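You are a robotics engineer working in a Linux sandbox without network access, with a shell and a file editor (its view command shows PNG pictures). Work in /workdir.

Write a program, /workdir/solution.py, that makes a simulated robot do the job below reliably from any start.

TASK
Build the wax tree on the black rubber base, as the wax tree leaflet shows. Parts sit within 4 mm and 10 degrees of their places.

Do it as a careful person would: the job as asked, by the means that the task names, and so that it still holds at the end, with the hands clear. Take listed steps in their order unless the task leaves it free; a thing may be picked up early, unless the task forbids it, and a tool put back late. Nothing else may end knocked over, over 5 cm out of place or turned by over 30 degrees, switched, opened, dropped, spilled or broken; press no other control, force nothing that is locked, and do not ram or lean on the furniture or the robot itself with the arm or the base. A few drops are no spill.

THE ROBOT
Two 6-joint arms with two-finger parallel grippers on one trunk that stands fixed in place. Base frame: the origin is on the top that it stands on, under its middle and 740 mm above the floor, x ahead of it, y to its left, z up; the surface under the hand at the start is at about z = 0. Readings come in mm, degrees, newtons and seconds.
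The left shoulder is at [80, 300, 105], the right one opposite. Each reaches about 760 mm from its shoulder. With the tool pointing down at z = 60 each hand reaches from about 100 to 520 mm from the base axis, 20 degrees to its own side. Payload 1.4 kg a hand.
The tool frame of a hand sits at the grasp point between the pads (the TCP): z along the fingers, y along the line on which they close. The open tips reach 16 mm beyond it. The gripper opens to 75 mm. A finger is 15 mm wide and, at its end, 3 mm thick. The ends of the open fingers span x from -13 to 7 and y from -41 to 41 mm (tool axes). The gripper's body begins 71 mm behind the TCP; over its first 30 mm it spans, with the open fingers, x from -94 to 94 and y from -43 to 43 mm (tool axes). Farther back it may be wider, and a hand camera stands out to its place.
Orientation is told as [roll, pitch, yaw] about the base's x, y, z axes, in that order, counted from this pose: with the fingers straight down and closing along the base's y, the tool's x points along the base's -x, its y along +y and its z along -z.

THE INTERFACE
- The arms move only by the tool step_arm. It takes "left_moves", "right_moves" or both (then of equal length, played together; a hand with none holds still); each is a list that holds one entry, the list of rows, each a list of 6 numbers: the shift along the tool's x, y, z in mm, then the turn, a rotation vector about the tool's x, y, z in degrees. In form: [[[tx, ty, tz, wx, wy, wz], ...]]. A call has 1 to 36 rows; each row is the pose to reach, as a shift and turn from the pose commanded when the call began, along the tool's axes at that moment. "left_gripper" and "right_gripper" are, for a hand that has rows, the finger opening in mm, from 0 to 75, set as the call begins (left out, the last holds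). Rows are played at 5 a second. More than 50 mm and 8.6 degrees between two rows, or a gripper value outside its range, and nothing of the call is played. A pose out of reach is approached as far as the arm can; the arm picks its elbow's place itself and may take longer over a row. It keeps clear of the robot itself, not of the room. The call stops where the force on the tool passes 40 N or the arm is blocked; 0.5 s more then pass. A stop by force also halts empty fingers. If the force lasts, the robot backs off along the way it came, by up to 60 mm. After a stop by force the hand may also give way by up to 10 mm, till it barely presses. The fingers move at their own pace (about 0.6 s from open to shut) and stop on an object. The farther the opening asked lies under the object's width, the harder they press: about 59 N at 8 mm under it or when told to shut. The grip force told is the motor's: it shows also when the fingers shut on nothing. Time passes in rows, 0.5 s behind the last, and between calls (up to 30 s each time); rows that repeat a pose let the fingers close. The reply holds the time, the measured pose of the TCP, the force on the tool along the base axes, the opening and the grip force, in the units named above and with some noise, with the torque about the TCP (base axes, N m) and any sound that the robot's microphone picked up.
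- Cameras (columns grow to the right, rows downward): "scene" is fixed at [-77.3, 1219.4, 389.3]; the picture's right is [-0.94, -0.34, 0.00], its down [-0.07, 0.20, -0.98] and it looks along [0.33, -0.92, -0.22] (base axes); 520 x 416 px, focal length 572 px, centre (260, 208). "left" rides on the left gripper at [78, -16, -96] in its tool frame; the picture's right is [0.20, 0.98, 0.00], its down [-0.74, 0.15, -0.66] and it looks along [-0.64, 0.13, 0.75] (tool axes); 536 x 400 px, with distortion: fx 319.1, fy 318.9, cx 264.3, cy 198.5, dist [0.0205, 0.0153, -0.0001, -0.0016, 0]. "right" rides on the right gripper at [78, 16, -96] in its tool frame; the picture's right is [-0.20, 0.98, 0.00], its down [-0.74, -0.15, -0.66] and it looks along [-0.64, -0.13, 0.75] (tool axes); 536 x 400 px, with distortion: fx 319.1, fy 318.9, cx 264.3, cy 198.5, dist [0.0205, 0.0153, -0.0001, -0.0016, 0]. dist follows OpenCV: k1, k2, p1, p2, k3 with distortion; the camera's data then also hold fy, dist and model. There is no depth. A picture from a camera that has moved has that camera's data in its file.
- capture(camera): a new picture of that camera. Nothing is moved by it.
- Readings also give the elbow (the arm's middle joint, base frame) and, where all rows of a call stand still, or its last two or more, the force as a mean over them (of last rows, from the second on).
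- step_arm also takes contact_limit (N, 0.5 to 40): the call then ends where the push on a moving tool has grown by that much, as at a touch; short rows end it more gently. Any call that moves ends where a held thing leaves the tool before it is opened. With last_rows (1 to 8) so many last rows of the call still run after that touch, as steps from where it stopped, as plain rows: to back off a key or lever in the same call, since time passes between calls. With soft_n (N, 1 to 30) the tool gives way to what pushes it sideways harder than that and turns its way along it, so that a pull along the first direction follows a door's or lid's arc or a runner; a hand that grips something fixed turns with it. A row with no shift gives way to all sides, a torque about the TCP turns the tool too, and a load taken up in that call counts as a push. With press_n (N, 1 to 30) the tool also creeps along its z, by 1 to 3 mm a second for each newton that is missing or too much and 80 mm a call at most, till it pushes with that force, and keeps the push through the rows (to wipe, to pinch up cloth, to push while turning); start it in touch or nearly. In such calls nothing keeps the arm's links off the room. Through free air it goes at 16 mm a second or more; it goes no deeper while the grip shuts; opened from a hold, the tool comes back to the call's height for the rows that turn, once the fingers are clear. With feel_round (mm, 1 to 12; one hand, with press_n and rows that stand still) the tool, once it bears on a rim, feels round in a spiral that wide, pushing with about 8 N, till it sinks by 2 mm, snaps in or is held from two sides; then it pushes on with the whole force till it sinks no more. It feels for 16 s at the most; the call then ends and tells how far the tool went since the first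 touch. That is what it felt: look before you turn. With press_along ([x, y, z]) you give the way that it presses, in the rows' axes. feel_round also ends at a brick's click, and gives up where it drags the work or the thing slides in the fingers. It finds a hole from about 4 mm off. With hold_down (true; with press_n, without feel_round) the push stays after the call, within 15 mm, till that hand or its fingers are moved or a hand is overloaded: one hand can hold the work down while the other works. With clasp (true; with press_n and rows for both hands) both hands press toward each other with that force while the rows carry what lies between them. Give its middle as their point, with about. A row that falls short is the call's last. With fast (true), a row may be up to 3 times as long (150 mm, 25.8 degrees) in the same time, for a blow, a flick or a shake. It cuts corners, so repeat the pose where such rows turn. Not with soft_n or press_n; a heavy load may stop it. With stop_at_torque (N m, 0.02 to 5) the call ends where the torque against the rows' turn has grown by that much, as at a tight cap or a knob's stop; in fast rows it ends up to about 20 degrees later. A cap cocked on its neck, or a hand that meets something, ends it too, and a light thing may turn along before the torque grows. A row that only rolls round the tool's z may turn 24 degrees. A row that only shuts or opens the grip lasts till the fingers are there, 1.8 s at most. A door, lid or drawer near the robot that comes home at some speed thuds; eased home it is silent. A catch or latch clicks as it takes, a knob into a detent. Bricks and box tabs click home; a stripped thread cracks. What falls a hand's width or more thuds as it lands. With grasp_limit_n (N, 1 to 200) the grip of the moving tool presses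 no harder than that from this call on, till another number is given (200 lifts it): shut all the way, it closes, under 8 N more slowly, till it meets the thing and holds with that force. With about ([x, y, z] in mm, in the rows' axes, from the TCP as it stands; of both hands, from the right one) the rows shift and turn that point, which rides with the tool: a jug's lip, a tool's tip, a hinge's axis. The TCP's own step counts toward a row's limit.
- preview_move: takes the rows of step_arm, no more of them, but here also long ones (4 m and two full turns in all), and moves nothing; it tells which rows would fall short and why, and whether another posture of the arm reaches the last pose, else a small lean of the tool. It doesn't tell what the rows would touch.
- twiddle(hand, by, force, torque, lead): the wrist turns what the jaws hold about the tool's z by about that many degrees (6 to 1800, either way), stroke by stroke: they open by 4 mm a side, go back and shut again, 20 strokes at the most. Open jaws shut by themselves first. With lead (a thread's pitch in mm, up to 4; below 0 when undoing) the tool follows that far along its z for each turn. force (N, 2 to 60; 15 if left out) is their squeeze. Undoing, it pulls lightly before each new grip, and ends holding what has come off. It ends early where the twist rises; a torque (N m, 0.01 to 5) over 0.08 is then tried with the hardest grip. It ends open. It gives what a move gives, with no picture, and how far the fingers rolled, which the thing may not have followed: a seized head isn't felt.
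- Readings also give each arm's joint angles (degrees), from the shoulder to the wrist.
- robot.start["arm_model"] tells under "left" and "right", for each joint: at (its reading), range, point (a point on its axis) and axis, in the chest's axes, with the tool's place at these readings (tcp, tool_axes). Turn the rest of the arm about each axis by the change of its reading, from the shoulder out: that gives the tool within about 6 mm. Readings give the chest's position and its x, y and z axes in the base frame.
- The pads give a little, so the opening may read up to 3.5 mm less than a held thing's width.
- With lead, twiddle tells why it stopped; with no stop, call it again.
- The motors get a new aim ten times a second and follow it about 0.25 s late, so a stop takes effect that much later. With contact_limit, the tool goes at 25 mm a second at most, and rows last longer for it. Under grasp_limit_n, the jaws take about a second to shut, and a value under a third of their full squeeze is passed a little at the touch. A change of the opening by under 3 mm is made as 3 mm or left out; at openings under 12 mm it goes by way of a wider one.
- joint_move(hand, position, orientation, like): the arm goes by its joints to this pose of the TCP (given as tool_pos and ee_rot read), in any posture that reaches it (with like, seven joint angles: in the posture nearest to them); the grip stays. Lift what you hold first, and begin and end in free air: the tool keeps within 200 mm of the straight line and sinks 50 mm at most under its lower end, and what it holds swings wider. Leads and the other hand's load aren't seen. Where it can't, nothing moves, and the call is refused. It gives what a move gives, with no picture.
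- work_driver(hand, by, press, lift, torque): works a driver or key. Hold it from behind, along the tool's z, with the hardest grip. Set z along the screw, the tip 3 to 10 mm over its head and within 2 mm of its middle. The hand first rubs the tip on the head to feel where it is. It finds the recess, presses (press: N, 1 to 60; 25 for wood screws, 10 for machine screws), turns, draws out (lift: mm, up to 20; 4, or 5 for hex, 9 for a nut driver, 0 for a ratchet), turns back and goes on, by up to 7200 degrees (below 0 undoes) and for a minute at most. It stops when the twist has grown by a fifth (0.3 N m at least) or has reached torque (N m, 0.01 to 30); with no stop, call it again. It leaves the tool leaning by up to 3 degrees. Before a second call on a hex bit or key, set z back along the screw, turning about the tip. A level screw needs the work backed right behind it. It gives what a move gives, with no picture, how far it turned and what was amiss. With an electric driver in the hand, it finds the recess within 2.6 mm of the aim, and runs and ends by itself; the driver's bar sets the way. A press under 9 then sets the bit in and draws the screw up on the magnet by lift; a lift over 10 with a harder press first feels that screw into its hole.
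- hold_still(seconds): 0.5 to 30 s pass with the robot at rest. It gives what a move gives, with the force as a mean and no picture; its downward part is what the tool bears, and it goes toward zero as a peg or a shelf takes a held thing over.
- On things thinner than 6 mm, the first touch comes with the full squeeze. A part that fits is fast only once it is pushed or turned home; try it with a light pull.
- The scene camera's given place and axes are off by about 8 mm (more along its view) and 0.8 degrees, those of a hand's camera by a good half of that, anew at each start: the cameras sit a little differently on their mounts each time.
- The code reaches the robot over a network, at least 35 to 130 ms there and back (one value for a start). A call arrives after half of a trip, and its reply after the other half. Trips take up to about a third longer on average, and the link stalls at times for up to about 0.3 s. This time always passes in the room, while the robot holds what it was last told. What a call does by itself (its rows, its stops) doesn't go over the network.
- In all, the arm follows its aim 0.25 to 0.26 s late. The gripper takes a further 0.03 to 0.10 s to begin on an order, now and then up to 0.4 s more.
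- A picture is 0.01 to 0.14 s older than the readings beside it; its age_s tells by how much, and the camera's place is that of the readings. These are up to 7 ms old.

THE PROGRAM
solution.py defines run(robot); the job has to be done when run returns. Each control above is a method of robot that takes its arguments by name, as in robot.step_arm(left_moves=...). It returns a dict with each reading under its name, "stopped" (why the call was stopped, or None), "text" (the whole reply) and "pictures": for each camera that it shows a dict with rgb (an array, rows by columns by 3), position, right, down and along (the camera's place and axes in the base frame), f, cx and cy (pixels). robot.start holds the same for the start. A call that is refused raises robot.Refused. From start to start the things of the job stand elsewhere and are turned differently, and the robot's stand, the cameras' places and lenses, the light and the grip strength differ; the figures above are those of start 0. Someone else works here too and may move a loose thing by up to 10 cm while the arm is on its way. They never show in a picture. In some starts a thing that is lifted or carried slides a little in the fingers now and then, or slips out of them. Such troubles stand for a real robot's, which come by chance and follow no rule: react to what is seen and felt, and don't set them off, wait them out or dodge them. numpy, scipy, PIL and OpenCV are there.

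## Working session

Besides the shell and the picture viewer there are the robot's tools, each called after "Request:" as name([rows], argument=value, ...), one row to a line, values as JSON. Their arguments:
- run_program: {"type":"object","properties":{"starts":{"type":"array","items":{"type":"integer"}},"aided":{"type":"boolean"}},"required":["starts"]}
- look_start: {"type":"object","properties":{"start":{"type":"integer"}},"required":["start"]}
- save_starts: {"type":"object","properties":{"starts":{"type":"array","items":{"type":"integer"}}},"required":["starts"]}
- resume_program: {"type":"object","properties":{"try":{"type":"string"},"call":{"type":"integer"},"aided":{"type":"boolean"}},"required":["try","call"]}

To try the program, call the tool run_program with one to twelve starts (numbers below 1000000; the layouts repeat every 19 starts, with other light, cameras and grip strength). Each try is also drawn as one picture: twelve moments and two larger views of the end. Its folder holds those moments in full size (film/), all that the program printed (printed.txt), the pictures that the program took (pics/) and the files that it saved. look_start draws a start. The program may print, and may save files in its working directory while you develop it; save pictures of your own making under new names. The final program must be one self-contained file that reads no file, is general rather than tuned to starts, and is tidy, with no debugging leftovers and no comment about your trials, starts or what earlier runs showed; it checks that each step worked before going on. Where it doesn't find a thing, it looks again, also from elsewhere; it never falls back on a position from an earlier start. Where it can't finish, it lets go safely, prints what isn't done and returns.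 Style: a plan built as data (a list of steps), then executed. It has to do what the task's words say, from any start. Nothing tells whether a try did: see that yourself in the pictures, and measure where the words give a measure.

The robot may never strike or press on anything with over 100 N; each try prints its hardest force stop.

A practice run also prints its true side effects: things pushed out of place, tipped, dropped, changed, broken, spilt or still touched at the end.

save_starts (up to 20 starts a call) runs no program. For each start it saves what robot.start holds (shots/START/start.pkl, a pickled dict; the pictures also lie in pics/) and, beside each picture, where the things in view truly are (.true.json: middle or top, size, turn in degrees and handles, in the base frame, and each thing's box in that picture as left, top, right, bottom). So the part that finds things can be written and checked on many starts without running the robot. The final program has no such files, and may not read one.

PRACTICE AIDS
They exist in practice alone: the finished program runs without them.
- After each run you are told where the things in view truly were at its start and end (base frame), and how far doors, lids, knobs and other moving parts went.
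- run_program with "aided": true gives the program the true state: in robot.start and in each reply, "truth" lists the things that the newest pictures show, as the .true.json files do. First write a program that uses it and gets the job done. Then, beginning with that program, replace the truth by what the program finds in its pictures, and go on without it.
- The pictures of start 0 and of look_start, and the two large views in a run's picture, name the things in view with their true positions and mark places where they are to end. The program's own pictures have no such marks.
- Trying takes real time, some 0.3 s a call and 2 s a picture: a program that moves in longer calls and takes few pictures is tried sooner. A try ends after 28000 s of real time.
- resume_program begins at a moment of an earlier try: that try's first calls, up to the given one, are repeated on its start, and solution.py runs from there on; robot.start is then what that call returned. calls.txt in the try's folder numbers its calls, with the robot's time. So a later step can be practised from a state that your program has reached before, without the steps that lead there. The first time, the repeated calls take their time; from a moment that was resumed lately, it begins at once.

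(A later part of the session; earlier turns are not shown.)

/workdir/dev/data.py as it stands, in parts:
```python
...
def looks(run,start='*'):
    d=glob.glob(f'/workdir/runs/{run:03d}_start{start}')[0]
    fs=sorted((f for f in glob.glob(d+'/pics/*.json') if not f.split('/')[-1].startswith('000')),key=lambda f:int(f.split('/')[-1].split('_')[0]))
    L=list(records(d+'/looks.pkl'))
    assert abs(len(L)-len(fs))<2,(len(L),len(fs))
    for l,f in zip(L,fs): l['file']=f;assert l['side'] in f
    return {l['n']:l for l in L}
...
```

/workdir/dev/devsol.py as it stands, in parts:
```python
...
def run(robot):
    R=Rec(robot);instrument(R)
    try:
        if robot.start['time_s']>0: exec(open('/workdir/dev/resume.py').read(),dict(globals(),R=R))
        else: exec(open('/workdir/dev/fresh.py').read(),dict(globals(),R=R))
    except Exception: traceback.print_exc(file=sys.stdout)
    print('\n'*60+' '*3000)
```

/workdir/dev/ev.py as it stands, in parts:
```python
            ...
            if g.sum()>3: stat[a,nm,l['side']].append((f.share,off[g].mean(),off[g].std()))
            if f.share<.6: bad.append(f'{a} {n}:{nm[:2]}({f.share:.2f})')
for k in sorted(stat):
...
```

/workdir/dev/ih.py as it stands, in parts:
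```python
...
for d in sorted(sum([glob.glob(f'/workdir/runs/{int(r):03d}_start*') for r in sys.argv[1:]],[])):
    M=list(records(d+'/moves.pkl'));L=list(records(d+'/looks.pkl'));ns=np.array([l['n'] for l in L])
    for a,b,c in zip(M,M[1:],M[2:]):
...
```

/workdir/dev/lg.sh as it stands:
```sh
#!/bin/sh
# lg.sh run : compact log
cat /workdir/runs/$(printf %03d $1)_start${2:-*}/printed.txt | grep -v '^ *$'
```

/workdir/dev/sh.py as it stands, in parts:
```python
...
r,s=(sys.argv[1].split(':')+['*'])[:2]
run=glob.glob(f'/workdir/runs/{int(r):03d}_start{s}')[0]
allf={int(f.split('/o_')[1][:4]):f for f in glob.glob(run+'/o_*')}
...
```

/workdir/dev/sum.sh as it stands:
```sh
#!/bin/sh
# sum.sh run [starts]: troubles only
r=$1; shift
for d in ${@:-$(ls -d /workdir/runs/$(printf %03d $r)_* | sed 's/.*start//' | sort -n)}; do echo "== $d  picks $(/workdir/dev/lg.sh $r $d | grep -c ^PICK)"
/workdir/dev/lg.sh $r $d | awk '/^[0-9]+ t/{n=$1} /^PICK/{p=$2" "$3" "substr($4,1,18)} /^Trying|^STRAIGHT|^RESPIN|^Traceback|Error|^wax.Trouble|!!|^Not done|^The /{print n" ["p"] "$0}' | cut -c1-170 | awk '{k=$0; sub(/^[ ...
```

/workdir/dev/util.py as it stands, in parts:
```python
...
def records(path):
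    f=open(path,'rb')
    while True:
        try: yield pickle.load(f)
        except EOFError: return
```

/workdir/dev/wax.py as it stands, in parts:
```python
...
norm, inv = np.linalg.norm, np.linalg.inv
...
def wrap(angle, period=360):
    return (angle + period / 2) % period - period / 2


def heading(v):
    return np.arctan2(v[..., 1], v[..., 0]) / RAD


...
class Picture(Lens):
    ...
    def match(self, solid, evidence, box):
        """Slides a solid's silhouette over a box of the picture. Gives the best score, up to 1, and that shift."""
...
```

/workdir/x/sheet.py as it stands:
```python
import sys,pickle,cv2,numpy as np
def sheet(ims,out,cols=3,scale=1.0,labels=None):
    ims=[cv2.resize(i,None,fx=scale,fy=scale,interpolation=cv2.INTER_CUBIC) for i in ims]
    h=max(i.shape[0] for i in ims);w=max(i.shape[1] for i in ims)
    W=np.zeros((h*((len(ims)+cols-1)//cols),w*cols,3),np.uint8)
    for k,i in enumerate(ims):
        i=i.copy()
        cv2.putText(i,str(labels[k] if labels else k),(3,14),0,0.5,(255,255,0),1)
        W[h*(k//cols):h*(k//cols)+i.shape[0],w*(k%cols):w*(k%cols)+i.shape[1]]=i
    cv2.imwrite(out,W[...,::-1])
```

```bash
cd /workdir/dev; export OMP_NUM_THREADS=1; sh sum.sh 22 | grep -v 'joints allow'; python3 judge.py 22; sh lg.sh 22 10 | grep -E '^(PICK|TREE)' | cut -c1-330
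```

```text
== 10  picks 21
 [] STRAIGHTEN 1101 wheel [ 0.32 -0.12  0.57 -7.83]
1125 [1101 right wheel(426.1,-19.7,] STRAIGHTENED 1125 wheel [ 0.31 -0.61  0.13 -0.31]
1125 [1101 right wheel(426.1,-19.7,] STRAIGHTEN 1125 drop [ 0.58 -0.56  6.71 -7.76]
1135 [1125 left drop(398.3,-6.6,13] RESPIN 1137 crescent [ 0.1   0.1  -5.14]
1154 [1125 left drop(398.3,-6.6,13] STRAIGHTENED 1154 drop [ 4.99 -2.75  2.26  3.5 ]
1154 [1125 left drop(398.3,-6.6,13] STRAIGHTEN 1154 drop [ 0.17 -0.75  5.74 -8.1 ]
1179 [1154 right drop(443.8,-43.6,1] STRAIGHTENED 1179 drop [ 1.07 -0.4   7.44  3.6 ]
1179 [1154 right drop(443.8,-43.6,1] STRAIGHTEN 1179 drop [ 0.97 -0.67  2.96  9.77]
1197 [1179 right drop(406.6,-44.7,1] STRAIGHTENED 1197 drop [ 1.1  -0.03  0.86 -2.71]
1197 [1179 right drop(406.6,-44.7,1] STRAIGHTEN 1197 drop [ 1.08 -0.49  6.85  9.28]
1233 [1197 right drop(398.5,-9.6,13] STRAIGHTENED 1233 drop [ 0.77 -0.22  6.48  4.42]
1233 [1197 right drop(398.5,-9.6,13] STRAIGHTEN 1233 drop [ 1.41 -0.31  2.51  8.75]
1254 [1233 right drop(443.9,-44.5,1] STRAIGHTENED 1254 drop [ 1.54 -0.57  2.16 -0.78]
1254 [1233 right drop(443.9,-44.5,1] STRAIGHTEN 1254 drop [  0.3    0.03   0.84 -20.87]
1313 [1254 left drop(456.0,-11.2,1] STRAIGHTENED 1315 drop [ 1.95 -0.79  5.94  0.39]
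1313 [1254 left drop(456.0,-11.2,1] Trying again: the left arm fell short.
1391 [1358 left wheel(181.7,150.2,] STRAIGHTEN 1391 crescent [  0.1   -0.34   5.73 -10.29]
1412 [1391 right crescent(405.7,-42] STRAIGHTENED 1412 crescent [ 0.53 -0.54  2.09 -1.65]
1412 [1391 right crescent(405.7,-42] STRAIGHTEN 1412 crescent [ 0.49 -0.27  6.63 16.92]
1429 [1412 left crescent(456.4,-11] RESPIN 1431 crescent [ 7.91 -2.7  18.01]
1451 [1412 left crescent(456.4,-11] STRAIGHTENED 1451 crescent [ 0.23 -0.11  6.86  6.61]
1451 [1412 left crescent(456.4,-11] STRAIGHTEN 1451 crescent [ 1.19 -0.03  1.83 13.16]
1478 [1451 right crescent(406.3,-40] STRAIGHTENED 1478 crescent [ 0.16 -0.43  0.8   0.38]
1478 [1451 right crescent(406.3,-40] STRAIGHTEN 1478 crescent [ 0.09 -0.49  0.37 17.91]
1513 [1478 left crescent(431.0,11.] STRAIGHTENED 1513 crescent [1.28 0.1  7.04 0.15]
1562 [1513 left wheel(316.5,306.8,] STRAIGHTEN 1562 drop [ 0.43  0.19  4.36 12.56]
1581 [1562 right drop(442.4,-45.7,1]    !! 1582 step_arm {'heard': 'thud'}
1589 [1562 right drop(442.4,-45.7,1] STRAIGHTENED 1589 drop [ 1.58 -0.41  7.36  2.13]
1589 [1562 right drop(442.4,-45.7,1] STRAIGHTEN 1589 drop [  0.46  -0.39   5.87 -18.01]
1618 [1589 right drop(407.3,-42.3,1] STRAIGHTENED 1618 drop [ 0.48 -0.07  7.73  1.19]
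1618 [1589 right drop(407.3,-42.3,1] STRAIGHTEN 1618 drop [  1.23  -0.34   6.44 -10.09]
1649 [1618 left drop(400.5,-4.8,13] STRAIGHTENED 1649 drop [ 0.27  0.11  4.85 -0.36]
1649 [1618 left drop(400.5,-4.8,13] STRAIGHTEN 1649 drop [  0.66  -0.13   5.79 -11.89]
1678 [1649 right drop(442.4,-45.3,1] STRAIGHTENED 1678 drop [ 1.05  0.04 10.23 -4.36]
1678 [1649 right drop(442.4,-45.3,1] STRAIGHTEN 1678 drop [ 0.79 -0.22  8.18 14.12]
1701 [1678 right drop(400.8,-6.4,13] STRAIGHTENED 1701 drop [0.48 0.01 5.34 2.37]
1705 [1678 right drop(400.8,-6.4,13] STRAIGHTEN 1705 drop [  0.06  -0.03   6.78 -42.75]
1720 [1705 left drop(430.6,11.7,13] STRAIGHTENED 1720 drop [  0.39  -0.22   8.06 -47.9 ]
1720 [1705 left drop(430.6,11.7,13] Trying again: the left hand does not come to rest at its goal.
1731 [1705 left drop(430.6,11.7,13] Trying again: no way is seen to set the drops into the third wheel.
   x9
1747 [1705 left drop(430.6,11.7,13] Not done ['set the drops into the third wheel', 'set the star on top']
TREE wh(45.8 l0 y-1) dr(3.2 l8 y4) wh(45.9 l0 y-1) dr(3.3 l8 y-4) dr(3.2 l8 y-12) dr(3.1 l6 y2) cr(3.0 l1 y0) cr(3.0 l5 y4) ri(3.0 l2 y-1) cr(2.9 l1 y-4) ri(2.9 l2 y4) ri(2.9 l6 y-4) cr(3.0 l0 y-0) ri(3.1 l7 y-4) cr(3.0 l0 y-0) ri(3.0 l3 y3) wh(29.5 l6 y10) bu(8.2 l6 y-15)
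022_start10 wh2 -1/0 | wh3 -1/0 | ri -4/7 +5/0 +5/0 +0/0 -4/8 | cr +0/0 +0/0 +4/7 +0/0 -3/0 | dr +4/8 -6/1
TREE wh(45.9 l1 y-8) dr(3.0 l5 y-4) wh(45.7 l2 y-0) dr(3.3 l5 y5) dr(2.5 l5 y-3) dr(2.9 l0 y4) dr(2.9 l7 y0) cr(2.9 l1 y4) cr(2.8 l5 y3) ri(3.3 l7 y-1) cr(3.1 l6 y-4) ri(3.1 l0 y2) ri(3.1 l1 y-3) cr(3.3 l7 y1) ri(3.0 l0 y-0) cr(3.3 l7 y1) ri(3.1 l0 y1) wh(29.6 l2 y-5) bu(8.5 l1 y-3)
PICK 1101 right wheel(426.1,-19.7,129.6 y56 l0.3 e18 m0) width 19 tilt 40
TREE wh(45.4 l0 y-0) dr(3.4 l5 y-13) wh(45.8 l2 y-0) dr(3.5 l5 y5) dr(2.8 l7 y-8) dr(3.2 l2 y3) dr(2.9 l1 y-14) cr(3.0 l0 y4) cr(2.7 l7 y3) ri(3.3 l7 y-1) cr(3.1 l6 y-4) ri(3.1 l0 y2) ri(3.1 l1 y-3) cr(3.3 l7 y1) ri(3.0 l0 y-0) cr(3.1 l7 y-4) ri(3.1 l0 y1) wh(29.7 l3 y-4) bu(8.7 l1 y-4)
PICK 1125 left drop(398.3,-6.6,132.4 y58 l6.6 e16 m0) width 17 tilt 35
TREE wh(45.6 l0 y4) dr(2.6 l6 y-8) wh(45.9 l1 y-1) dr(4.1 l1 y-5) dr(0.6 l2 y4) dr(3.1 l3 y5) dr(3.8 l3 y-10) cr(3.8 l3 y1) cr(3.3 l5 y6) ri(2.6 l6 y-3) cr(3.2 l6 y-4) ri(3.1 l0 y2) ri(2.6 l5 y-5) cr(3.3 l7 y1) ri(3.2 l7 y4) cr(3.6 l7 y-5) ri(3.1 l0 y1) wh(29.6 l6 y3) bu(8.9 l6 y-16)
PICK 1154 right drop(443.8,-43.6,132.3 y26 l5.9 e19 m0) width 6 tilt 35
TREE wh(45.9 l0 y3) dr(3.0 l7 y4) wh(45.9 l0 y-1) dr(3.4 l5 y-14) dr(2.7 l7 y8) dr(2.7 l3 y10) dr(3.3 l3 y-4) cr(2.7 l2 y1) cr(2.9 l2 y5) ri(2.8 l6 y-3) cr(2.5 l1 y-5) ri(3.2 l7 y3) ri(2.6 l5 y-5) cr(3.3 l7 y1) ri(3.1 l7 y4) cr(3.1 l1 y-9) ri(3.1 l0 y1) wh(29.9 l9 y4) bu(8.6 l9 y-16)
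PICK 1179 right drop(406.6,-44.7,132.6 y-28 l3.1 e19 m0) width 17 tilt 35
TREE wh(45.8 l0 y4) dr(3.4 l8 y4) wh(46.0 l0 y-1) dr(3.3 l6 y-15) dr(2.9 l7 y9) dr(3.4 l1 y-3) dr(3.3 l4 y-4) cr(3.0 l1 y2) cr(3.1 l1 y5) ri(2.8 l5 y-5) cr(2.8 l1 y-4) ri(3.1 l7 y4) ri(3.0 l8 y-6) cr(3.3 l8 y4) ri(2.8 l2 y4) cr(2.9 l1 y-5) ri(3.2 l0 y5) wh(29.8 l8 y3) bu(8.6 l10 y-18)
PICK 1197 right drop(398.5,-9.6,133.1 y74 l5.5 e18 m0) width 6 tilt 35
TREE wh(45.8 l0 y4) dr(3.1 l3 y9) wh(46.1 l1 y-2) dr(3.1 l6 y16) dr(3.2 l6 y4) dr(3.5 l0 y-3) dr(3.0 l1 y-4) cr(3.1 l1 y2) cr(3.7 l4 y5) ri(2.7 l3 y-7) cr(3.0 l1 y-4) ri(3.1 l8 y4) ri(2.9 l8 y-6) cr(3.7 l3 y5) ri(3.0 l2 y4) cr(3.2 l0 y-4) ri(3.2 l0 y5) wh(30.0 l9 y6) bu(8.6 l9 y18)
PICK 1233 right drop(443.9,-44.5,133.0 y42 l2.3 e21 m0) width 6 tilt 30
TREE wh(45.9 l0 y4) dr(2.8 l2 y-1) wh(45.9 l1 y-1) dr(3.4 l1 y15) dr(2.8 l1 y6) dr(3.4 l0 y-4) dr(3.2 l8 y-3) cr(3.1 l1 y2) cr(4.0 l1 y5) ri(2.7 l1 y-8) cr(3.0 l1 y-4) ri(3.1 l8 y5) ri(2.9 l8 y-6) cr(3.5 l1 y5) ri(3.0 l2 y4) cr(3.2 l1 y-4) ri(3.3 l0 y5) wh(29.9 l8 y5) bu(8.5 l9 y-18)
PICK 1254 left drop(456.0,-11.2,133.1 y85 l0.8 e19 m0) width 6 tilt 45
TREE wh(46.1 l0 y7) dr(3.2 l1 y-6) wh(46.0 l3 y-3) dr(2.6 l6 y0) dr(2.6 l5 y-5) dr(3.5 l6 y12) dr(3.0 l7 y-11) cr(2.5 l6 y0) cr(3.0 l6 y5) ri(2.7 l1 y-8) cr(2.9 l0 y-5) ri(3.1 l6 y3) ri(2.9 l8 y-6) cr(3.5 l1 y5) ri(3.0 l2 y4) cr(3.4 l0 y-4) ri(3.2 l0 y4) wh(30.7 l11 y9) bu(7.9 l10 y-17)
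PICK 1318 left wheel(426.8,-19.5,130.1 y73 l0.2 e26 m0) width 19 tilt 40
TREE dr(3.2 l0 y-7) wh(46.1 l2 y-3) dr(2.9 l7 y5) dr(2.9 l6 y-5) dr(3.7 l6 y13) dr(3.1 l7 y-12) cr(2.5 l6 y-0) cr(3.0 l6 y5) ri(2.7 l1 y-8) cr(3.0 l0 y-5) ri(3.1 l6 y3) ri(2.9 l8 y-6) cr(3.4 l1 y4) ri(3.0 l2 y4) cr(3.1 l0 y-4) ri(3.2 l0 y4) wh(30.4 l11 y9) bu(7.8 l9 y-17)
PICK 1335 left wheel(426.6,-19.2,83.7 y66 l0.1 e27 m0) width 19 tilt 35
TREE dr(3.2 l1 y-7) dr(3.0 l6 y5) dr(3.5 l5 y-6) dr(3.4 l6 y13) dr(3.6 l5 y-12) cr(3.1 l5 y-1) cr(2.8 l5 y3) ri(3.0 l1 y-6) cr(3.2 l5 y-1) ri(2.5 l3 y5) ri(2.3 l3 y-5) cr(3.1 l4 y4) ri(3.0 l1 y4) cr(2.8 l6 y-3) ri(3.1 l2 y4) wh(30.8 l11 y8) bu(7.3 l6 y-16)
PICK 1358 left wheel(181.7,150.2,0.1 y144 l0.8 e27 m0) width 19 tilt 35
TREE dr(3.2 l1 y-7) wh(45.9 l0 y-0) dr(3.0 l6 y5) dr(3.5 l5 y-6) dr(3.4 l6 y13) dr(3.6 l5 y-12) cr(3.2 l7 y2) cr(3.4 l6 y8) ri(2.9 l0 y-5) cr(3.1 l7 y-5) ri(3.0 l2 y4) ri(3.1 l2 y-5) cr(3.1 l6 y4) ri(3.1 l1 y4) cr(3.1 l6 y-10) ri(3.3 l8 y5) wh(30.8 l6 y6) bu(7.6 l6 y-17)
PICK 1391 right crescent(405.7,-42.6,87.3 y129 l5.4 e28 m0) width 6 tilt 25
TREE dr(3.2 l1 y-7) wh(45.8 l0 y0) dr(3.0 l6 y5) dr(3.5 l5 y-6) dr(3.4 l6 y13) dr(3.6 l5 y-12) cr(3.2 l8 y6) cr(3.1 l7 y17) ri(2.3 l4 y-5) cr(3.1 l1 y-4) ri(2.9 l2 y4) ri(3.0 l3 y-6) cr(2.9 l1 y4) ri(3.1 l7 y5) cr(2.9 l2 y-2) ri(3.3 l8 y5) wh(30.3 l4 y5) bu(7.8 l3 y-16)
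PICK 1412 left crescent(456.4,-11.4,86.9 y120 l6.9 e30 m0) width 6 tilt 45
TREE dr(3.2 l1 y-7) wh(45.6 l1 y-3) dr(3.0 l6 y5) dr(3.5 l5 y-6) dr(3.4 l6 y13) dr(3.6 l5 y-12) cr(3.3 l8 y3) cr(3.3 l7 y7) ri(3.0 l6 y1) cr(2.6 l4 y-4) ri(3.2 l6 y5) ri(3.1 l6 y-3) cr(2.9 l1 y-4) ri(3.3 l3 y5) cr(3.4 l2 y13) ri(3.2 l7 y3) wh(30.4 l6 y5) bu(8.1 l6 y-14)
PICK 1451 right crescent(406.3,-40.4,87.2 y150 l2.1 e29 m0) width 6 tilt 30
TREE dr(3.2 l1 y-7) wh(45.8 l1 y-1) dr(3.0 l6 y5) dr(3.5 l5 y-6) dr(3.4 l6 y13) dr(3.6 l5 y-12) cr(2.9 l0 y18) cr(3.1 l1 y5) ri(3.1 l7 y0) cr(3.2 l8 y-5) ri(3.2 l7 y4) ri(2.3 l8 y-1) cr(3.0 l1 y-3) ri(3.5 l2 y-3) cr(3.0 l1 y0) ri(3.0 l4 y2) wh(30.1 l5 y6) bu(7.9 l6 y-15)
PICK 1478 left crescent(431.0,11.9,86.7 y-168 l0.4 e28 m0) width 6 tilt 40
TREE dr(3.2 l1 y-7) wh(45.9 l0 y-0) dr(3.0 l6 y5) dr(3.5 l5 y-6) dr(3.4 l6 y13) dr(3.6 l5 y-12) cr(3.5 l7 y0) cr(3.1 l2 y4) ri(2.9 l8 y0) cr(3.4 l5 y-6) ri(3.3 l8 y4) ri(3.4 l2 y-3) cr(3.2 l0 y0) ri(3.3 l7 y-3) cr(3.3 l0 y-0) ri(3.1 l5 y6) wh(29.8 l5 y6) bu(8.0 l5 y-15)
PICK 1513 left wheel(316.5,306.8,0.0 y66 l0.4 e28 m0) width 19 tilt 40
TREE wh(46.0 l0 y-0) dr(3.0 l5 y-14) wh(45.9 l0 y-0) dr(3.6 l4 y13) dr(3.2 l6 y-6) dr(3.0 l5 y11) dr(3.0 l7 y-13) cr(3.3 l7 y0) cr(3.1 l4 y3) ri(2.9 l8 y0) cr(3.3 l6 y-5) ri(3.4 l8 y4) ri(3.4 l2 y-3) cr(3.1 l0 y-0) ri(3.3 l7 y-3) cr(3.0 l1 y-0) ri(3.1 l5 y6) wh(30.0 l5 y6) bu(8.1 l5 y-14)
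PICK 1562 right drop(442.4,-45.7,133.4 y43 l4.2 e22 m0) width 6 tilt 35
TREE wh(45.7 l1 y-0) dr(3.0 l6 y18) wh(45.8 l2 y-1) dr(3.0 l7 y2) dr(2.8 l3 y-12) dr(3.7 l4 y-4) dr(3.1 l7 y-14) cr(3.2 l7 y0) cr(2.4 l1 y3) ri(2.9 l8 y0) cr(3.5 l1 y-6) ri(3.3 l8 y4) ri(3.3 l2 y-3) cr(2.8 l4 y-1) ri(3.3 l7 y-3) cr(3.1 l1 y0) ri(3.1 l5 y6) wh(30.1 l5 y6) bu(8.4 l5 y-14)
PICK 1589 right drop(407.3,-42.3,132.7 y-59 l5.9 e25 m0) width 17 tilt 35
TREE wh(45.8 l0 y-3) dr(3.3 l8 y1) wh(45.6 l0 y-1) dr(3.1 l8 y-7) dr(2.5 l1 y-17) dr(3.1 l6 y-10) dr(3.1 l7 y-14) cr(3.0 l2 y-0) cr(2.5 l1 y3) ri(2.9 l8 y0) cr(3.0 l6 y-5) ri(3.3 l8 y4) ri(3.4 l2 y-3) cr(3.0 l5 y-1) ri(3.2 l7 y-3) cr(3.1 l1 y-0) ri(2.9 l3 y3) wh(30.1 l6 y11) bu(8.4 l6 y18)
PICK 1618 left drop(400.5,-4.8,132.9 y-126 l6.3 e25 m0) width 17 tilt 55
TREE wh(45.7 l0 y-3) dr(2.9 l4 y5) wh(45.6 l1 y-1) dr(3.3 l6 y-12) dr(3.6 l4 y-5) dr(3.5 l5 y-0) dr(3.1 l7 y-14) cr(3.1 l1 y0) cr(2.9 l1 y3) ri(2.5 l4 y-2) cr(2.9 l1 y-5) ri(3.3 l8 y4) ri(3.4 l2 y-3) cr(3.0 l0 y0) ri(3.2 l7 y-3) cr(2.9 l1 y-0) ri(2.9 l3 y3) wh(30.0 l8 y13) bu(8.4 l7 y-16)
PICK 1649 right drop(442.4,-45.3,132.6 y16 l6.1 e23 m0) width 6 tilt 35
TREE wh(45.7 l1 y-1) dr(3.2 l7 y4) wh(45.6 l1 y-4) dr(3.4 l10 y-4) dr(3.9 l8 y-4) dr(3.2 l8 y14) dr(3.1 l7 y-14) cr(3.0 l1 y0) cr(2.8 l1 y3) ri(2.7 l4 y-3) cr(2.8 l0 y-4) ri(3.1 l3 y4) ri(3.4 l2 y-3) cr(3.0 l0 y0) ri(3.2 l7 y-3) cr(2.9 l1 y-0) ri(2.9 l3 y3) wh(30.2 l8 y13) bu(8.3 l8 y-15)
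PICK 1678 right drop(400.8,-6.4,133.1 y-101 l7.7 e26 m0) width 6 tilt 35
TREE wh(45.6 l1 y-1) dr(3.6 l8 y3) wh(45.6 l1 y-3) dr(3.1 l8 y-4) dr(3.4 l7 y-7) dr(3.2 l5 y2) dr(3.1 l7 y-14) cr(3.0 l1 y0) cr(2.5 l4 y4) ri(3.1 l2 y-3) cr(2.6 l1 y-3) ri(3.0 l3 y3) ri(3.4 l2 y-3) cr(3.1 l1 y-1) ri(3.1 l7 y-3) cr(3.0 l0 y-0) ri(2.9 l3 y3) wh(30.3 l9 y12) bu(8.5 l9 y-15)
PICK 1705 left drop(430.6,11.7,133.0 y-50 l6.7 e27 m0) width 6 tilt 40
TREE wh(45.8 l0 y-1) dr(3.2 l8 y4) wh(45.8 l0 y-1) dr(3.3 l8 y-4) dr(3.2 l8 y-12) dr(3.1 l6 y2) cr(3.0 l1 y0) cr(3.0 l5 y4) ri(3.0 l2 y-1) cr(2.9 l1 y-4) ri(2.8 l2 y4) ri(2.9 l6 y-4) cr(3.0 l0 y-0) ri(3.1 l7 y-4) cr(3.0 l0 y-0) ri(3.0 l3 y3) wh(29.5 l6 y10) bu(8.2 l6 y-15)
TREE wh(45.8 l0 y-1) dr(3.2 l8 y4) wh(45.9 l0 y-1) dr(3.3 l8 y-4) dr(3.2 l8 y-12) dr(3.1 l6 y2) cr(3.0 l1 y0) cr(3.0 l5 y4) ri(3.0 l2 y-1) cr(2.9 l1 y-4) ri(2.8 l2 y4) ri(2.9 l6 y-4) cr(3.0 l0 y-0) ri(3.1 l7 y-4) cr(3.0 l0 y-0) ri(3.0 l3 y3) wh(29.5 l6 y10) bu(8.2 l6 y-15)
TREE wh(45.8 l0 y-1) dr(3.2 l8 y4) wh(45.9 l0 y-1) dr(3.3 l8 y-4) dr(3.2 l8 y-12) dr(3.1 l6 y2) cr(3.0 l1 y0) cr(3.0 l5 y4) ri(3.0 l2 y-1) cr(2.9 l1 y-4) ri(2.8 l2 y4) ri(2.9 l6 y-4) cr(3.0 l0 y-0) ri(3.1 l7 y-4) cr(3.0 l0 y-0) ri(3.0 l3 y3) wh(29.5 l6 y10) bu(8.2 l6 y-15)
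TREE wh(45.8 l0 y-1) dr(3.2 l8 y4) wh(45.9 l0 y-1) dr(3.3 l8 y-4) dr(3.2 l8 y-12) dr(3.1 l6 y2) cr(3.0 l1 y0) cr(3.0 l5 y4) ri(3.0 l2 y-1) cr(2.9 l1 y-4) ri(2.8 l2 y4) ri(2.9 l6 y-4) cr(3.0 l0 y-0) ri(3.1 l7 y-4) cr(3.0 l0 y-0) ri(3.0 l3 y3) wh(29.5 l6 y10) bu(8.2 l6 y-15)
TREE wh(45.8 l0 y-1) dr(3.2 l8 y4) wh(45.9 l0 y-1) dr(3.3 l8 y-4) dr(3.2 l8 y-12) dr(3.1 l6 y2) cr(3.0 l1 y0) cr(3.0 l5 y4) ri(3.0 l2 y-1) cr(2.9 l1 y-4) ri(2.8 l2 y4) ri(2.9 l6 y-4) cr(3.0 l0 y-0) ri(3.1 l7 y-4) cr(3.0 l0 y-0) ri(3.0 l3 y3) wh(29.5 l6 y10) bu(8.2 l6 y-15)
TREE wh(45.8 l0 y-1) dr(3.2 l8 y4) wh(45.9 l0 y-1) dr(3.3 l8 y-4) dr(3.2 l8 y-12) dr(3.1 l6 y2) cr(3.0 l1 y0) cr(3.0 l5 y4) ri(3.0 l2 y-1) cr(2.9 l1 y-4) ri(2.8 l2 y4) ri(2.9 l6 y-4) cr(3.0 l0 y-0) ri(3.1 l7 y-4) cr(3.0 l0 y-0) ri(3.0 l3 y3) wh(29.5 l6 y10) bu(8.2 l6 y-15)
TREE wh(45.8 l0 y-1) dr(3.2 l8 y4) wh(45.9 l0 y-1) dr(3.3 l8 y-4) dr(3.2 l8 y-12) dr(3.1 l6 y2) cr(3.0 l1 y0) cr(3.0 l5 y4) ri(3.0 l2 y-1) cr(2.9 l1 y-4) ri(2.9 l2 y4) ri(2.9 l6 y-4) cr(3.0 l0 y-0) ri(3.1 l7 y-4) cr(3.0 l0 y-0) ri(3.0 l3 y3) wh(29.5 l6 y10) bu(8.2 l6 y-15)
TREE wh(45.8 l0 y-1) dr(3.2 l8 y4) wh(45.9 l0 y-1) dr(3.3 l8 y-4) dr(3.2 l8 y-12) dr(3.1 l6 y2) cr(3.0 l1 y0) cr(3.0 l5 y4) ri(3.0 l2 y-1) cr(2.9 l1 y-4) ri(2.9 l2 y4) ri(2.9 l6 y-4) cr(3.0 l0 y-0) ri(3.1 l7 y-4) cr(3.0 l0 y-0) ri(3.0 l3 y3) wh(29.5 l6 y10) bu(8.2 l6 y-15)
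TREE wh(45.8 l0 y-1) dr(3.2 l8 y4) wh(45.9 l0 y-1) dr(3.3 l8 y-4) dr(3.2 l8 y-12) dr(3.1 l6 y2) cr(3.0 l1 y0) cr(3.0 l5 y4) ri(3.0 l2 y-1) cr(2.9 l1 y-4) ri(2.9 l2 y4) ri(2.9 l6 y-4) cr(3.0 l0 y-0) ri(3.1 l7 y-4) cr(3.0 l0 y-0) ri(3.0 l3 y3) wh(29.5 l6 y10) bu(8.2 l6 y-15)
```

View /workdir/runs/022_start10/film.png

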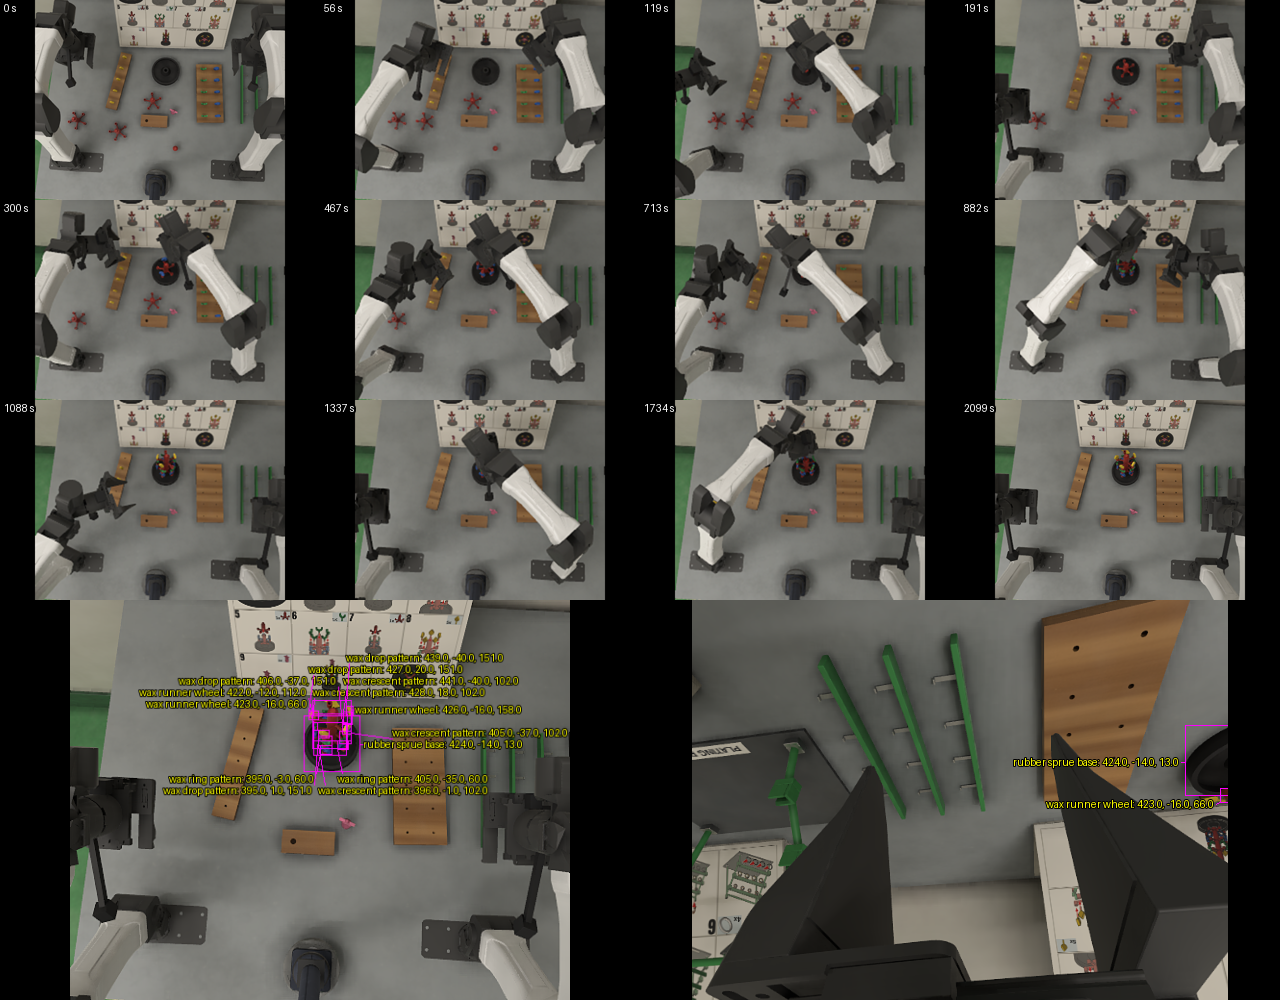

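```bash
cd /workdir/dev; export OMP_NUM_THREADS=1; cat > tt.py <<'E'
# tt.py run start from to: log interleaved with the true tree
from util import *
import subprocess,glob
r,s,a,b=sys.argv[1:5];a=int(a);b=int(b)
d=f'/workdir/runs/{int(r):03d}_start{s}';tr={};c=None
for l in records(d+'/looks.pkl'):
    T=l['truth'] or []
    for t in T:
        if 'rubber' in t['name']: c=np.array(t['centre'][:2])
    if c is None or not a<=l['n']<=b: continue
    T=[t for t in T if t['name'].startswith('wax') and norm(np.array(t['centre'])[:2]-c)<50]
    W=sorted([t for t in T if 'wheel' in t['name'] or 'star' in t['name']],key=lambda t:t['centre'][2])
    o=' '.join(f"W({t['centre'][0]-c[0]:.0f},{t['centre'][1]-c[1]:.0f},{t['centre'][2]:.0f}){wrap(t['yaw'],72):.0f}/{t['tilt']}" for t in W)
    for nm in 'drop','cres','ring':
        P=sorted([t for t in T if nm in t['name']],key=lambda t:heading(np.array(t['centre'][:2])-c))
        if P:
            w=min(W,key=lambda w:abs(w['centre'][2]-8-P[0]['centre'][2]),default={'yaw':0})
            o+=f' {nm[:2]} '+' '.join(f"{wrap(t['yaw']-w['yaw'],36):.0f}/{t['tilt']}" for t in P)
    tr[l['n']]=o
on=False
for line in subprocess.run(['sh','lg.sh',r,s],capture_output=True,text=True).stdout.splitlines():
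    m=re.match(r'(\d+) t',line)
    if m:
        n=int(m[1]);on=a<=n<=b
        if on: print(n,line.split()[3],'TRUE',tr.get(n,''))
    elif on and not line.startswith(('TREE','CHECK','      error')): print(re.sub(r' +',' ',re.sub(r' sd .*','',line))[:150])
E
python3 tt.py 22 10 1101 1180
```

```text
1105 r TRUE W(-2,-2,66)31/0 W(3,1,112)30/0 W(3,1,158)21/0 dr -5/7 cr 3/8 3/0 -5/7 -4/8 4/8 ri -2/7 1/7 3/7 -4/8 -1/0
 in seat [ 0.02 0.32 -0.12 0.38 -0.33 -7.87]
 glide right [ 44. 19. 67. 58. -21. 32.] err [-0.12 0.14 0.23 -0.04 0.1 0.07] [420. -21. 209.] F [-1.4 -0.3 -1.7]
1107 r TRUE W(-2,-2,66)31/0 W(3,1,112)30/0 W(3,1,158)21/0 dr -5/7 cr 3/8 3/0 -5/7 -4/8 4/8 ri -2/7 1/7 3/7 -4/8 -1/0
 in seat [ 0.02 0.33 -0.11 0.47 -0.3 -8.08]
 glide right [ 44. 17. 76. 50. -21. 32.] err [-0.15 0.3 0.21 0.14 0.02 0.11] [419. -21. 179.] F [0.5 0.5 0. ]
1109 r TRUE W(-2,-2,66)31/0 W(3,1,112)30/0 W(3,1,158)21/0 dr -5/7 cr 3/8 3/0 -5/7 -4/8 4/8 ri -2/7 1/7 3/7 -4/8 -1/0
 in seat [-0.24 0.18 -0.12 0.37 -0.15 -9.61]
 nudge [ 0. -0. -0. -0.16 0. 2.07] got [-0.06 0.04 0.02 -0.11 0.02 2.19]
1111 r TRUE W(-2,-2,66)31/0 W(3,1,112)30/0 W(3,1,158)21/0 dr -5/7 cr 3/8 3/0 -5/7 -4/8 4/8 ri -2/7 1/7 3/7 -4/8 -1/0
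 in seat [-0.25 0.19 -0.15 0.25 -0.18 -9.92]
 grip (0,) 17.8 27.0
1113 r TRUE W(-2,-2,66)31/0 W(3,1,112)30/0 W(3,0,158)21/0 dr -5/7 cr 3/8 3/0 -5/7 -4/8 4/8 ri -2/7 1/7 3/8 -4/8 -1/0
 in seat [-0.12 0.05 -0.29 0.23 -0.26 -9.63]
in hand [-0.33 0.06 -0.48 -0.68 -0.3 -2.17]
1114 r TRUE W(-2,-2,66)31/0 W(3,1,112)30/0 W(3,0,158)21/0 dr -5/7 cr 3/8 3/0 -5/7 -4/8 4/8 ri -2/7 1/7 3/8 -4/8 -1/0
 in seat [-0.1 0. -0.33 0.2 -0.28 -9.49]
 nudge [ 0. -0. 0. -0.51 1.14 -4. ] got [-0.12 -0.02 0.01 -0.58 1.28 -4.07]
1116 r TRUE W(-2,-2,66)31/0 W(2,2,112)30/0 W(3,2,158)25/1 dr -5/9 cr 4/8 3/0 -4/7 -4/8 5/8 ri -2/7 1/6 4/8 -4/8 -1/0
 in seat [-0.12 -0.01 -0.3 -0.23 0.77 -5.9 ]
 nudge [ 0. 0. 0. -0.49 1.13 -4. ] got [-0.06 -0.01 0.02 -0.49 1.13 -4. ]
1118 r TRUE W(-2,-2,66)32/0 W(2,2,112)31/0 W(2,3,158)28/3 dr -4/10 cr 3/8 3/0 -5/7 -4/8 4/8 ri -3/7 1/6 3/8 -5/8 -1/0
 in seat [-0.08 -0.09 -0.13 -0.99 1.99 -2.21]
 nudge [ 0. -0. 0. -0.24 0.57 -1.99] got [ 0.09 0. -0. -0.18 0.4 -1.8 ]
1120 r TRUE W(-2,-2,66)32/0 W(3,1,112)31/0 W(3,3,159)30/3 dr -4/12 cr 4/8 3/0 -4/7 -4/8 4/8 ri -2/7 1/7 3/8 -4/8 -1/0
 in seat [-0.25 -0.22 -0.06 -1.44 2.63 -0.65]
 grip (np.float64(21.1),) 22.7 0.0
 grip (np.float64(29.8),) 29.7 0.2
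1123 r TRUE W(-2,-2,66)32/0 W(3,1,112)31/0 W(3,1,158)30/0 dr -13/8 cr 4/8 4/1 -5/7 -4/8 4/8 ri -2/7 1/7 3/8 -4/8 -1/7
 in seat [-0.15 -0.25 -0.7 0.05 -0.32 -0.37]
 glide right [ 44. 22. 59. 62. -18. 24.] err [-0.06 0.42 -0.9 0.51 0.07 -0.08] [420. -18. 230.] F [0.8 1.6 2.4]
1125 r TRUE W(-2,-2,66)32/0 W(3,1,112)31/0 W(3,1,158)30/0 dr -13/8 cr 4/8 4/0 -5/7 -4/8 4/8 ri -2/7 1/7 3/8 -4/8 -1/7
 in seat [-0.2 -0.24 -0.61 0.01 -0.13 -0.31]
STRAIGHTENED 1125 wheel [ 0.31 -0.61 0.13 -0.31]
STRAIGHTEN 1125 drop [ 0.58 -0.56 6.71 -7.76]
PICK 1125 left drop(398.3,-6.6,132.4 y58 l6.6 e16 m0) width 17 tilt 35
 glide right [ 0. -28. 110. 84. 0. 0.] err [ 0.1 0.25 -0.38 0. 0.1 -0. ] [ 203. -306. 189.] F [ 0.2 -0.5 -0.8]
 glide left [-45. 17. 68. 58. 12. -8.] err [ 0.21 0.29 -0.3 -0.65 -0.2 -0.02] [392. -6. 226.] F [ 1.2 -0.9 2. ]
1128 l TRUE W(-2,-2,66)32/0 W(3,1,112)31/0 W(3,1,158)30/0 dr -13/8 cr 4/8 4/0 -5/7 -4/8 4/8 ri -2/7 1/7 3/8 -4/8 -1/7
 in seat [ 0.23 -0.44 -0.25 -6.27 -3.99 -7.64]
 glide left [-45. 14. 79. 50. 13. -8.] err [ 0.19 0.75 -0.46 -0.17 -0.16 -0.18] [391. -6. 192.] F [ 0.9 -1.3 -0.2]
1130 l TRUE W(-2,-2,66)32/0 W(3,1,112)31/0 W(3,1,158)30/0 dr -13/8 cr 4/8 4/0 -5/7 -4/8 4/8 ri -2/7 1/7 3/8 -4/8 -1/7
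 in seat [ 0.25 -0.43 -0.18 -6.44 -4.13 -7.51]
 glide left [-45. 13. 87. 43. 13. -9.] err [ 0.16 0.33 0.02 -0.15 -0.01 -0.07] [389. -3. 164.] F [-0.7 0.4 -0.6]
1132 l TRUE W(-2,-2,66)32/0 W(3,1,112)31/0 W(3,1,158)30/0 dr -13/8 cr 4/8 4/0 -5/7 -4/8 4/8 ri -2/7 1/7 3/8 -4/8 -1/7
 in seat [ 0.21 -0.41 -0.18 -6.39 -4.04 -7.39]
 grip (0,) 16.0 29.7
1134 l TRUE W(-2,-2,66)32/0 W(3,1,112)31/0 W(3,1,158)30/0 dr -13/8 cr 5/6 4/0 -4/8 -4/8 5/8 ri -3/6 1/7 5/8 -4/8 2/7
 in seat [-0.14 -0.52 -0.11 -6.45 -1.82 -6.29]
in hand [ 1.19 0.35 0.03 1.19 -0.63 -1.97]
1135 l TRUE W(-2,-2,66)32/0 W(3,1,112)31/0 W(3,1,158)30/0 dr -13/8 cr 5/7 4/0 -4/7 -4/8 5/8 ri -4/8 3/8 5/8 -4/5 4/8
 in seat [-0.09 -0.61 -0.08 -6.36 -1.9 -6.23]
 nudge [ 0. 0. 0. 0.19 1.14 -4. ] got [-0.01 0.02 -0. 0.26 1.2 -4.06]
RESPIN 1137 crescent [ 0.1 0.1 -5.14]
1137 l TRUE W(-2,-2,66)32/0 W(2,1,112)31/0 W(3,1,158)30/0 dr -13/8 cr 6/7 4/0 -5/7 -4/8 5/8 ri -4/8 5/8 5/8 -4/8 5/8
 in seat [ -0.02 -6.43 -0. -16.92 -0.62 -10. ]
 nudge [ 0. 2.21 -3.95 4. 0.37 -1.94] got [ 0.01 2.37 -4.24 4.59 0.3 -2.37]
1139 l TRUE W(-2,-2,66)32/1 W(2,2,112)31/1 W(1,2,158)32/1 dr -14/9 cr 6/1 4/1 -5/7 -4/7 5/8 ri -4/7 5/8 5/7 -4/8 5/8
 in seat [ -0.58 -5.96 -0.01 -16.05 -0.84 -11.41]
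 nudge [ 0. 2.26 -4. 3.93 0.45 -2.14] got [-0.03 2.3 -4.03 4.12 0.47 -2.11]
1141 l TRUE W(-2,-2,66)32/0 W(2,2,112)31/1 W(1,2,158)33/1 dr -13/6 cr 6/1 4/6 -6/8 -4/7 5/8 ri -4/5 5/7 5/6 -4/7 5/7
 in seat [ 0.04 -5.69 -0.21 -14.43 -0.91 -13.08]
 nudge [ 0. 2.25 -4. 3.89 0.5 -2.27] got [ 0.06 2.45 -4.35 4.38 0.53 -2.42]
1143 l TRUE W(-2,-1,66)32/1 W(2,2,112)31/1 W(1,2,158)33/1 dr -5/1 cr 6/4 3/6 -5/8 -4/7 5/8 ri -4/7 5/8 5/7 -4/9 5/8
 in seat [ 0.29 -5.13 -0.01 -11.84 -0.91 -11.92]
 nudge [ 0. 2.24 -4. 3.89 0.51 -2.55] got [ 0.04 2.36 -4.28 4.42 0.46 -2.68]
1145 l TRUE W(-3,-1,67)32/2 W(0,3,112)31/2 W(-1,4,158)34/2 dr -5/10 cr 6/5 3/2 -5/9 -4/2 5/8 ri -4/4 4/8 5/6 -4/10 4/9
 in seat [ 0.39 -6.02 1.15 -8.01 -0.94 -9.47]
 nudge [ 0. 2.25 -4. 3.86 0.46 -2.71] got [-0.04 2.22 -4.14 4.26 0.39 -2.81]
1147 l TRUE W(-3,-1,67)32/3 W(-1,3,113)31/3 W(-4,4,158)34/3 dr -5/12 cr 6/6 3/6 -5/9 -4/3 5/8 ri -4/7 4/8 5/6 -4/11 4/10
 in seat [ 0.29 -5.73 2.36 -4.96 -0.67 -6.85]
 nudge [ 0. 0. 0. 0. 0.34 -1.49] got [ 0.02 -0.02 0.03 -0.06 0.24 -1.87]
1149 l TRUE W(-3,-1,67)32/3 W(-1,3,113)31/3 W(-4,3,158)35/3 dr -5/11 cr 6/6 3/6 -5/9 -4/3 5/8 ri -4/7 4/8 5/6 -4/11 4/10
 in seat [ 0.29 -5.95 1.85 -5.11 0.24 -5.21]
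 grip (np.float64(19.3),) 19.1 0.1
 grip (np.float64(28.0),) 28.1 0.1
1152 l TRUE W(-2,-2,66)32/0 W(3,1,112)31/0 W(2,2,158)35/0 dr -6/7 cr 6/6 3/7 -4/8 -4/8 5/8 ri -4/7 5/8 5/8 -4/8 5/7
 in seat [ 0.6 -5.89 -2.05 -3.32 2.51 -5.05]
 glide left [-45. 31. 45. 79. 17. -27.] err [ 0.1 -0.09 0.27 -0.17 -0.09 0.16] [389. -6. 216.] F [-0.2 0.1 -0.6]
1154 l TRUE W(-2,-2,66)32/0 W(3,1,112)31/0 W(2,2,158)35/0 dr -6/7 cr 6/6 3/7 -4/8 -4/8 5/8 ri -4/7 5/8 5/8 -4/8 5/7
 in seat [ 0.94 -4.9 -2.75 -1.16 1.94 3.52]
STRAIGHTENED 1154 drop [ 4.99 -2.75 2.26 3.5 ]
STRAIGHTEN 1154 drop [ 0.17 -0.75 5.74 -8.1 ]
PICK 1154 right drop(443.8,-43.6,132.3 y26 l5.9 e19 m0) width 6 tilt 35
 glide left [ 0. -28. 110. 84. 0. 0.] err [ 0.22 -0.26 0.02 0.17 -0.09 0.41] [213. 296. 190.] F [-0.7 0.9 -0.1]
 glide right [33. 20. 61. 61. 4. 9.] err [-0.17 0.32 -0.75 0.32 0.12 0.02] [441. -50. 228.] F [-0.4 -0.2 0.2]
1157 r TRUE W(-2,-2,66)32/0 W(3,1,112)31/0 W(2,2,158)35/0 dr -6/7 cr 6/6 3/7 -4/8 -4/8 5/8 ri -4/7 5/8 5/8 -4/8 5/7
 in seat [ 0.02 0.27 -0.61 6.11 -0.47 -6.57]
 glide right [32. 17. 73. 52. 5. 8.] err [-0.01 0.27 -0.18 0.25 -0.04 -0.14] [440. -51. 194.] F [0.7 0.6 1.2]
1159 r TRUE W(-2,-2,66)32/0 W(3,1,112)31/0 W(2,2,158)35/0 dr -6/7 cr 6/6 3/7 -4/8 -4/8 5/8 ri -4/7 5/8 5/8 -4/8 5/7
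 in seat [-0.02 0.5 -0.5 6.39 -0.6 -6.24]
 glide right [32. 16. 81. 45. 5. 8.] err [ 0.09 0.25 -0.35 0.44 -0.09 0.02] [439. -51. 167.] F [-0.1 0.3 1.4]
1161 r TRUE W(-2,-2,66)32/0 W(3,1,112)31/0 W(2,2,158)35/0 dr -6/7 cr 6/6 3/7 -4/8 -4/8 5/8 ri -4/7 5/8 5/8 -4/8 5/7
 in seat [ 0. 0.55 -0.43 6.64 -0.84 -6.64]
 nudge [ 0. 0.21 0. -0.11 0.89 -4. ] got [-0. 0.65 0.02 -0.01 1.21 -4.18]
1163 r TRUE W(-2,-2,66)32/0 W(3,1,112)31/0 W(2,2,158)35/0 dr -6/7 cr 6/6 3/7 -4/8 -4/8 5/8 ri -4/7 5/8 5/8 -4/8 5/7
 in seat [-0. 0.57 -0.38 6.65 -0.99 -6.39]
 nudge [ 0. -0.28 0. -0.19 0.38 -3.11] got [ 0.03 -0.05 -0.01 -0.18 0.29 -3.22]
1165 r TRUE W(-2,-2,66)32/0 W(3,1,112)31/0 W(2,2,158)35/0 dr -6/7 cr 6/6 3/7 -4/8 -4/8 5/8 ri -4/7 5/8 5/8 -4/8 5/7
 in seat [ 0.01 0.56 -0.37 6.62 -1.06 -6.4 ]
 nudge [ 0. -0.2 0. 0. 0. 0.67] got [ 0.01 -0.05 0. -0.03 0. 0.74]
1167 r TRUE W(-2,-2,66)32/0 W(3,1,112)31/0 W(2,2,158)35/0 dr -6/7 cr 6/6 3/7 -4/8 -4/8 5/8 ri -4/7 5/8 5/8 -4/8 5/7
 in seat [ 0.04 0.57 -0.36 6.67 -1.16 -6.48]
 nudge [-2.32 0. 0. 0.33 4. 1.4 ] got [-2.34 -0.03 0.09 0.31 3.9 1.49]
1169 r TRUE W(-2,-2,66)32/0 W(3,1,112)31/0 W(3,1,158)35/0 dr -1/7 cr 6/7 2/4 -4/6 -4/7 5/8 ri -4/7 5/7 5/8 -4/7 5/1
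 in seat [ 0.11 0.53 -0.35 6.69 -1.27 -6.82]
 nudge [ 0. -0. 0. -0.36 2.42 -2.27] got [-0.02 0. -0.01 -0.31 2.19 -2.39]
1171 r TRUE W(-2,-2,66)32/0 W(3,1,112)31/0 W(3,1,158)35/0 dr -1/7 cr 6/7 2/4 -4/6 -4/7 5/8 ri -4/7 5/7 5/8 -4/7 5/0
 in seat [ 0.19 0.49 -0.36 6.73 -1.29 -6.76]
 grip (0,) 5.2 29.4
1173 r TRUE W(-2,-2,66)32/0 W(3,1,112)31/0 W(3,1,158)35/1 dr 3/8 cr 6/0 2/0 -4/0 -4/7 5/8 ri -4/6 5/0 5/8 -5/0 5/0
 in seat [ 0.19 0.49 -0.36 6.62 -1.74 1.38]
in hand [-0.3 0.54 1.24 0.79 -1.24 -0.82]
1174 r TRUE W(-2,-2,66)32/0 W(3,1,112)31/0 W(3,1,158)35/1 dr 3/8 cr 6/0 2/0 -4/0 -4/7 5/8 ri -4/8 5/0 5/8 -5/0 5/0
 in seat [ 0.2 0.5 -0.36 6.62 -1.71 1.39]
 grip (np.float64(8.5),) 8.6 0.1
 grip (np.float64(17.2),) 17.6 0.0
1177 r TRUE W(-2,-2,66)32/0 W(3,1,112)31/0 W(3,2,158)35/0 dr 3/7 cr 6/0 2/0 -4/0 -4/0 5/8 ri -4/8 5/0 5/8 -5/0 5/0
 in seat [ 0.79 0.63 -0.19 7.19 -2.72 4. ]
 glide right [30. 19. 66. 57. 13. 1.] err [-0.1 -0.07 0.17 -0.28 0.01 -0.03] [441. -52. 214.] F [-0.4 0.4 0. ]
1179 r TRUE W(-2,-2,66)32/0 W(3,1,112)31/0 W(3,2,158)35/0 dr 3/7 cr 6/0 2/0 -4/0 -4/0 5/8 ri -4/8 5/0 5/8 -5/0 5/0
 in seat [ 0.85 0.65 -0.4 7.21 -1.85 3.72]
STRAIGHTENED 1179 drop [ 1.07 -0.4 7.44 3.6 ]
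STRAIGHTEN 1179 drop [ 0.97 -0.67 2.96 9.77]
PICK 1179 right drop(406.6,-44.7,132.6 y-28 l3.1 e19 m0) width 17 tilt 35
 glide right [ 33. 20. 59. 70. 19. -24.] err [-0.02 0.2 -0.4 -0.09 0.14 0.17] [405. -48. 230.] F [-0.1 0.1 1. ]
```

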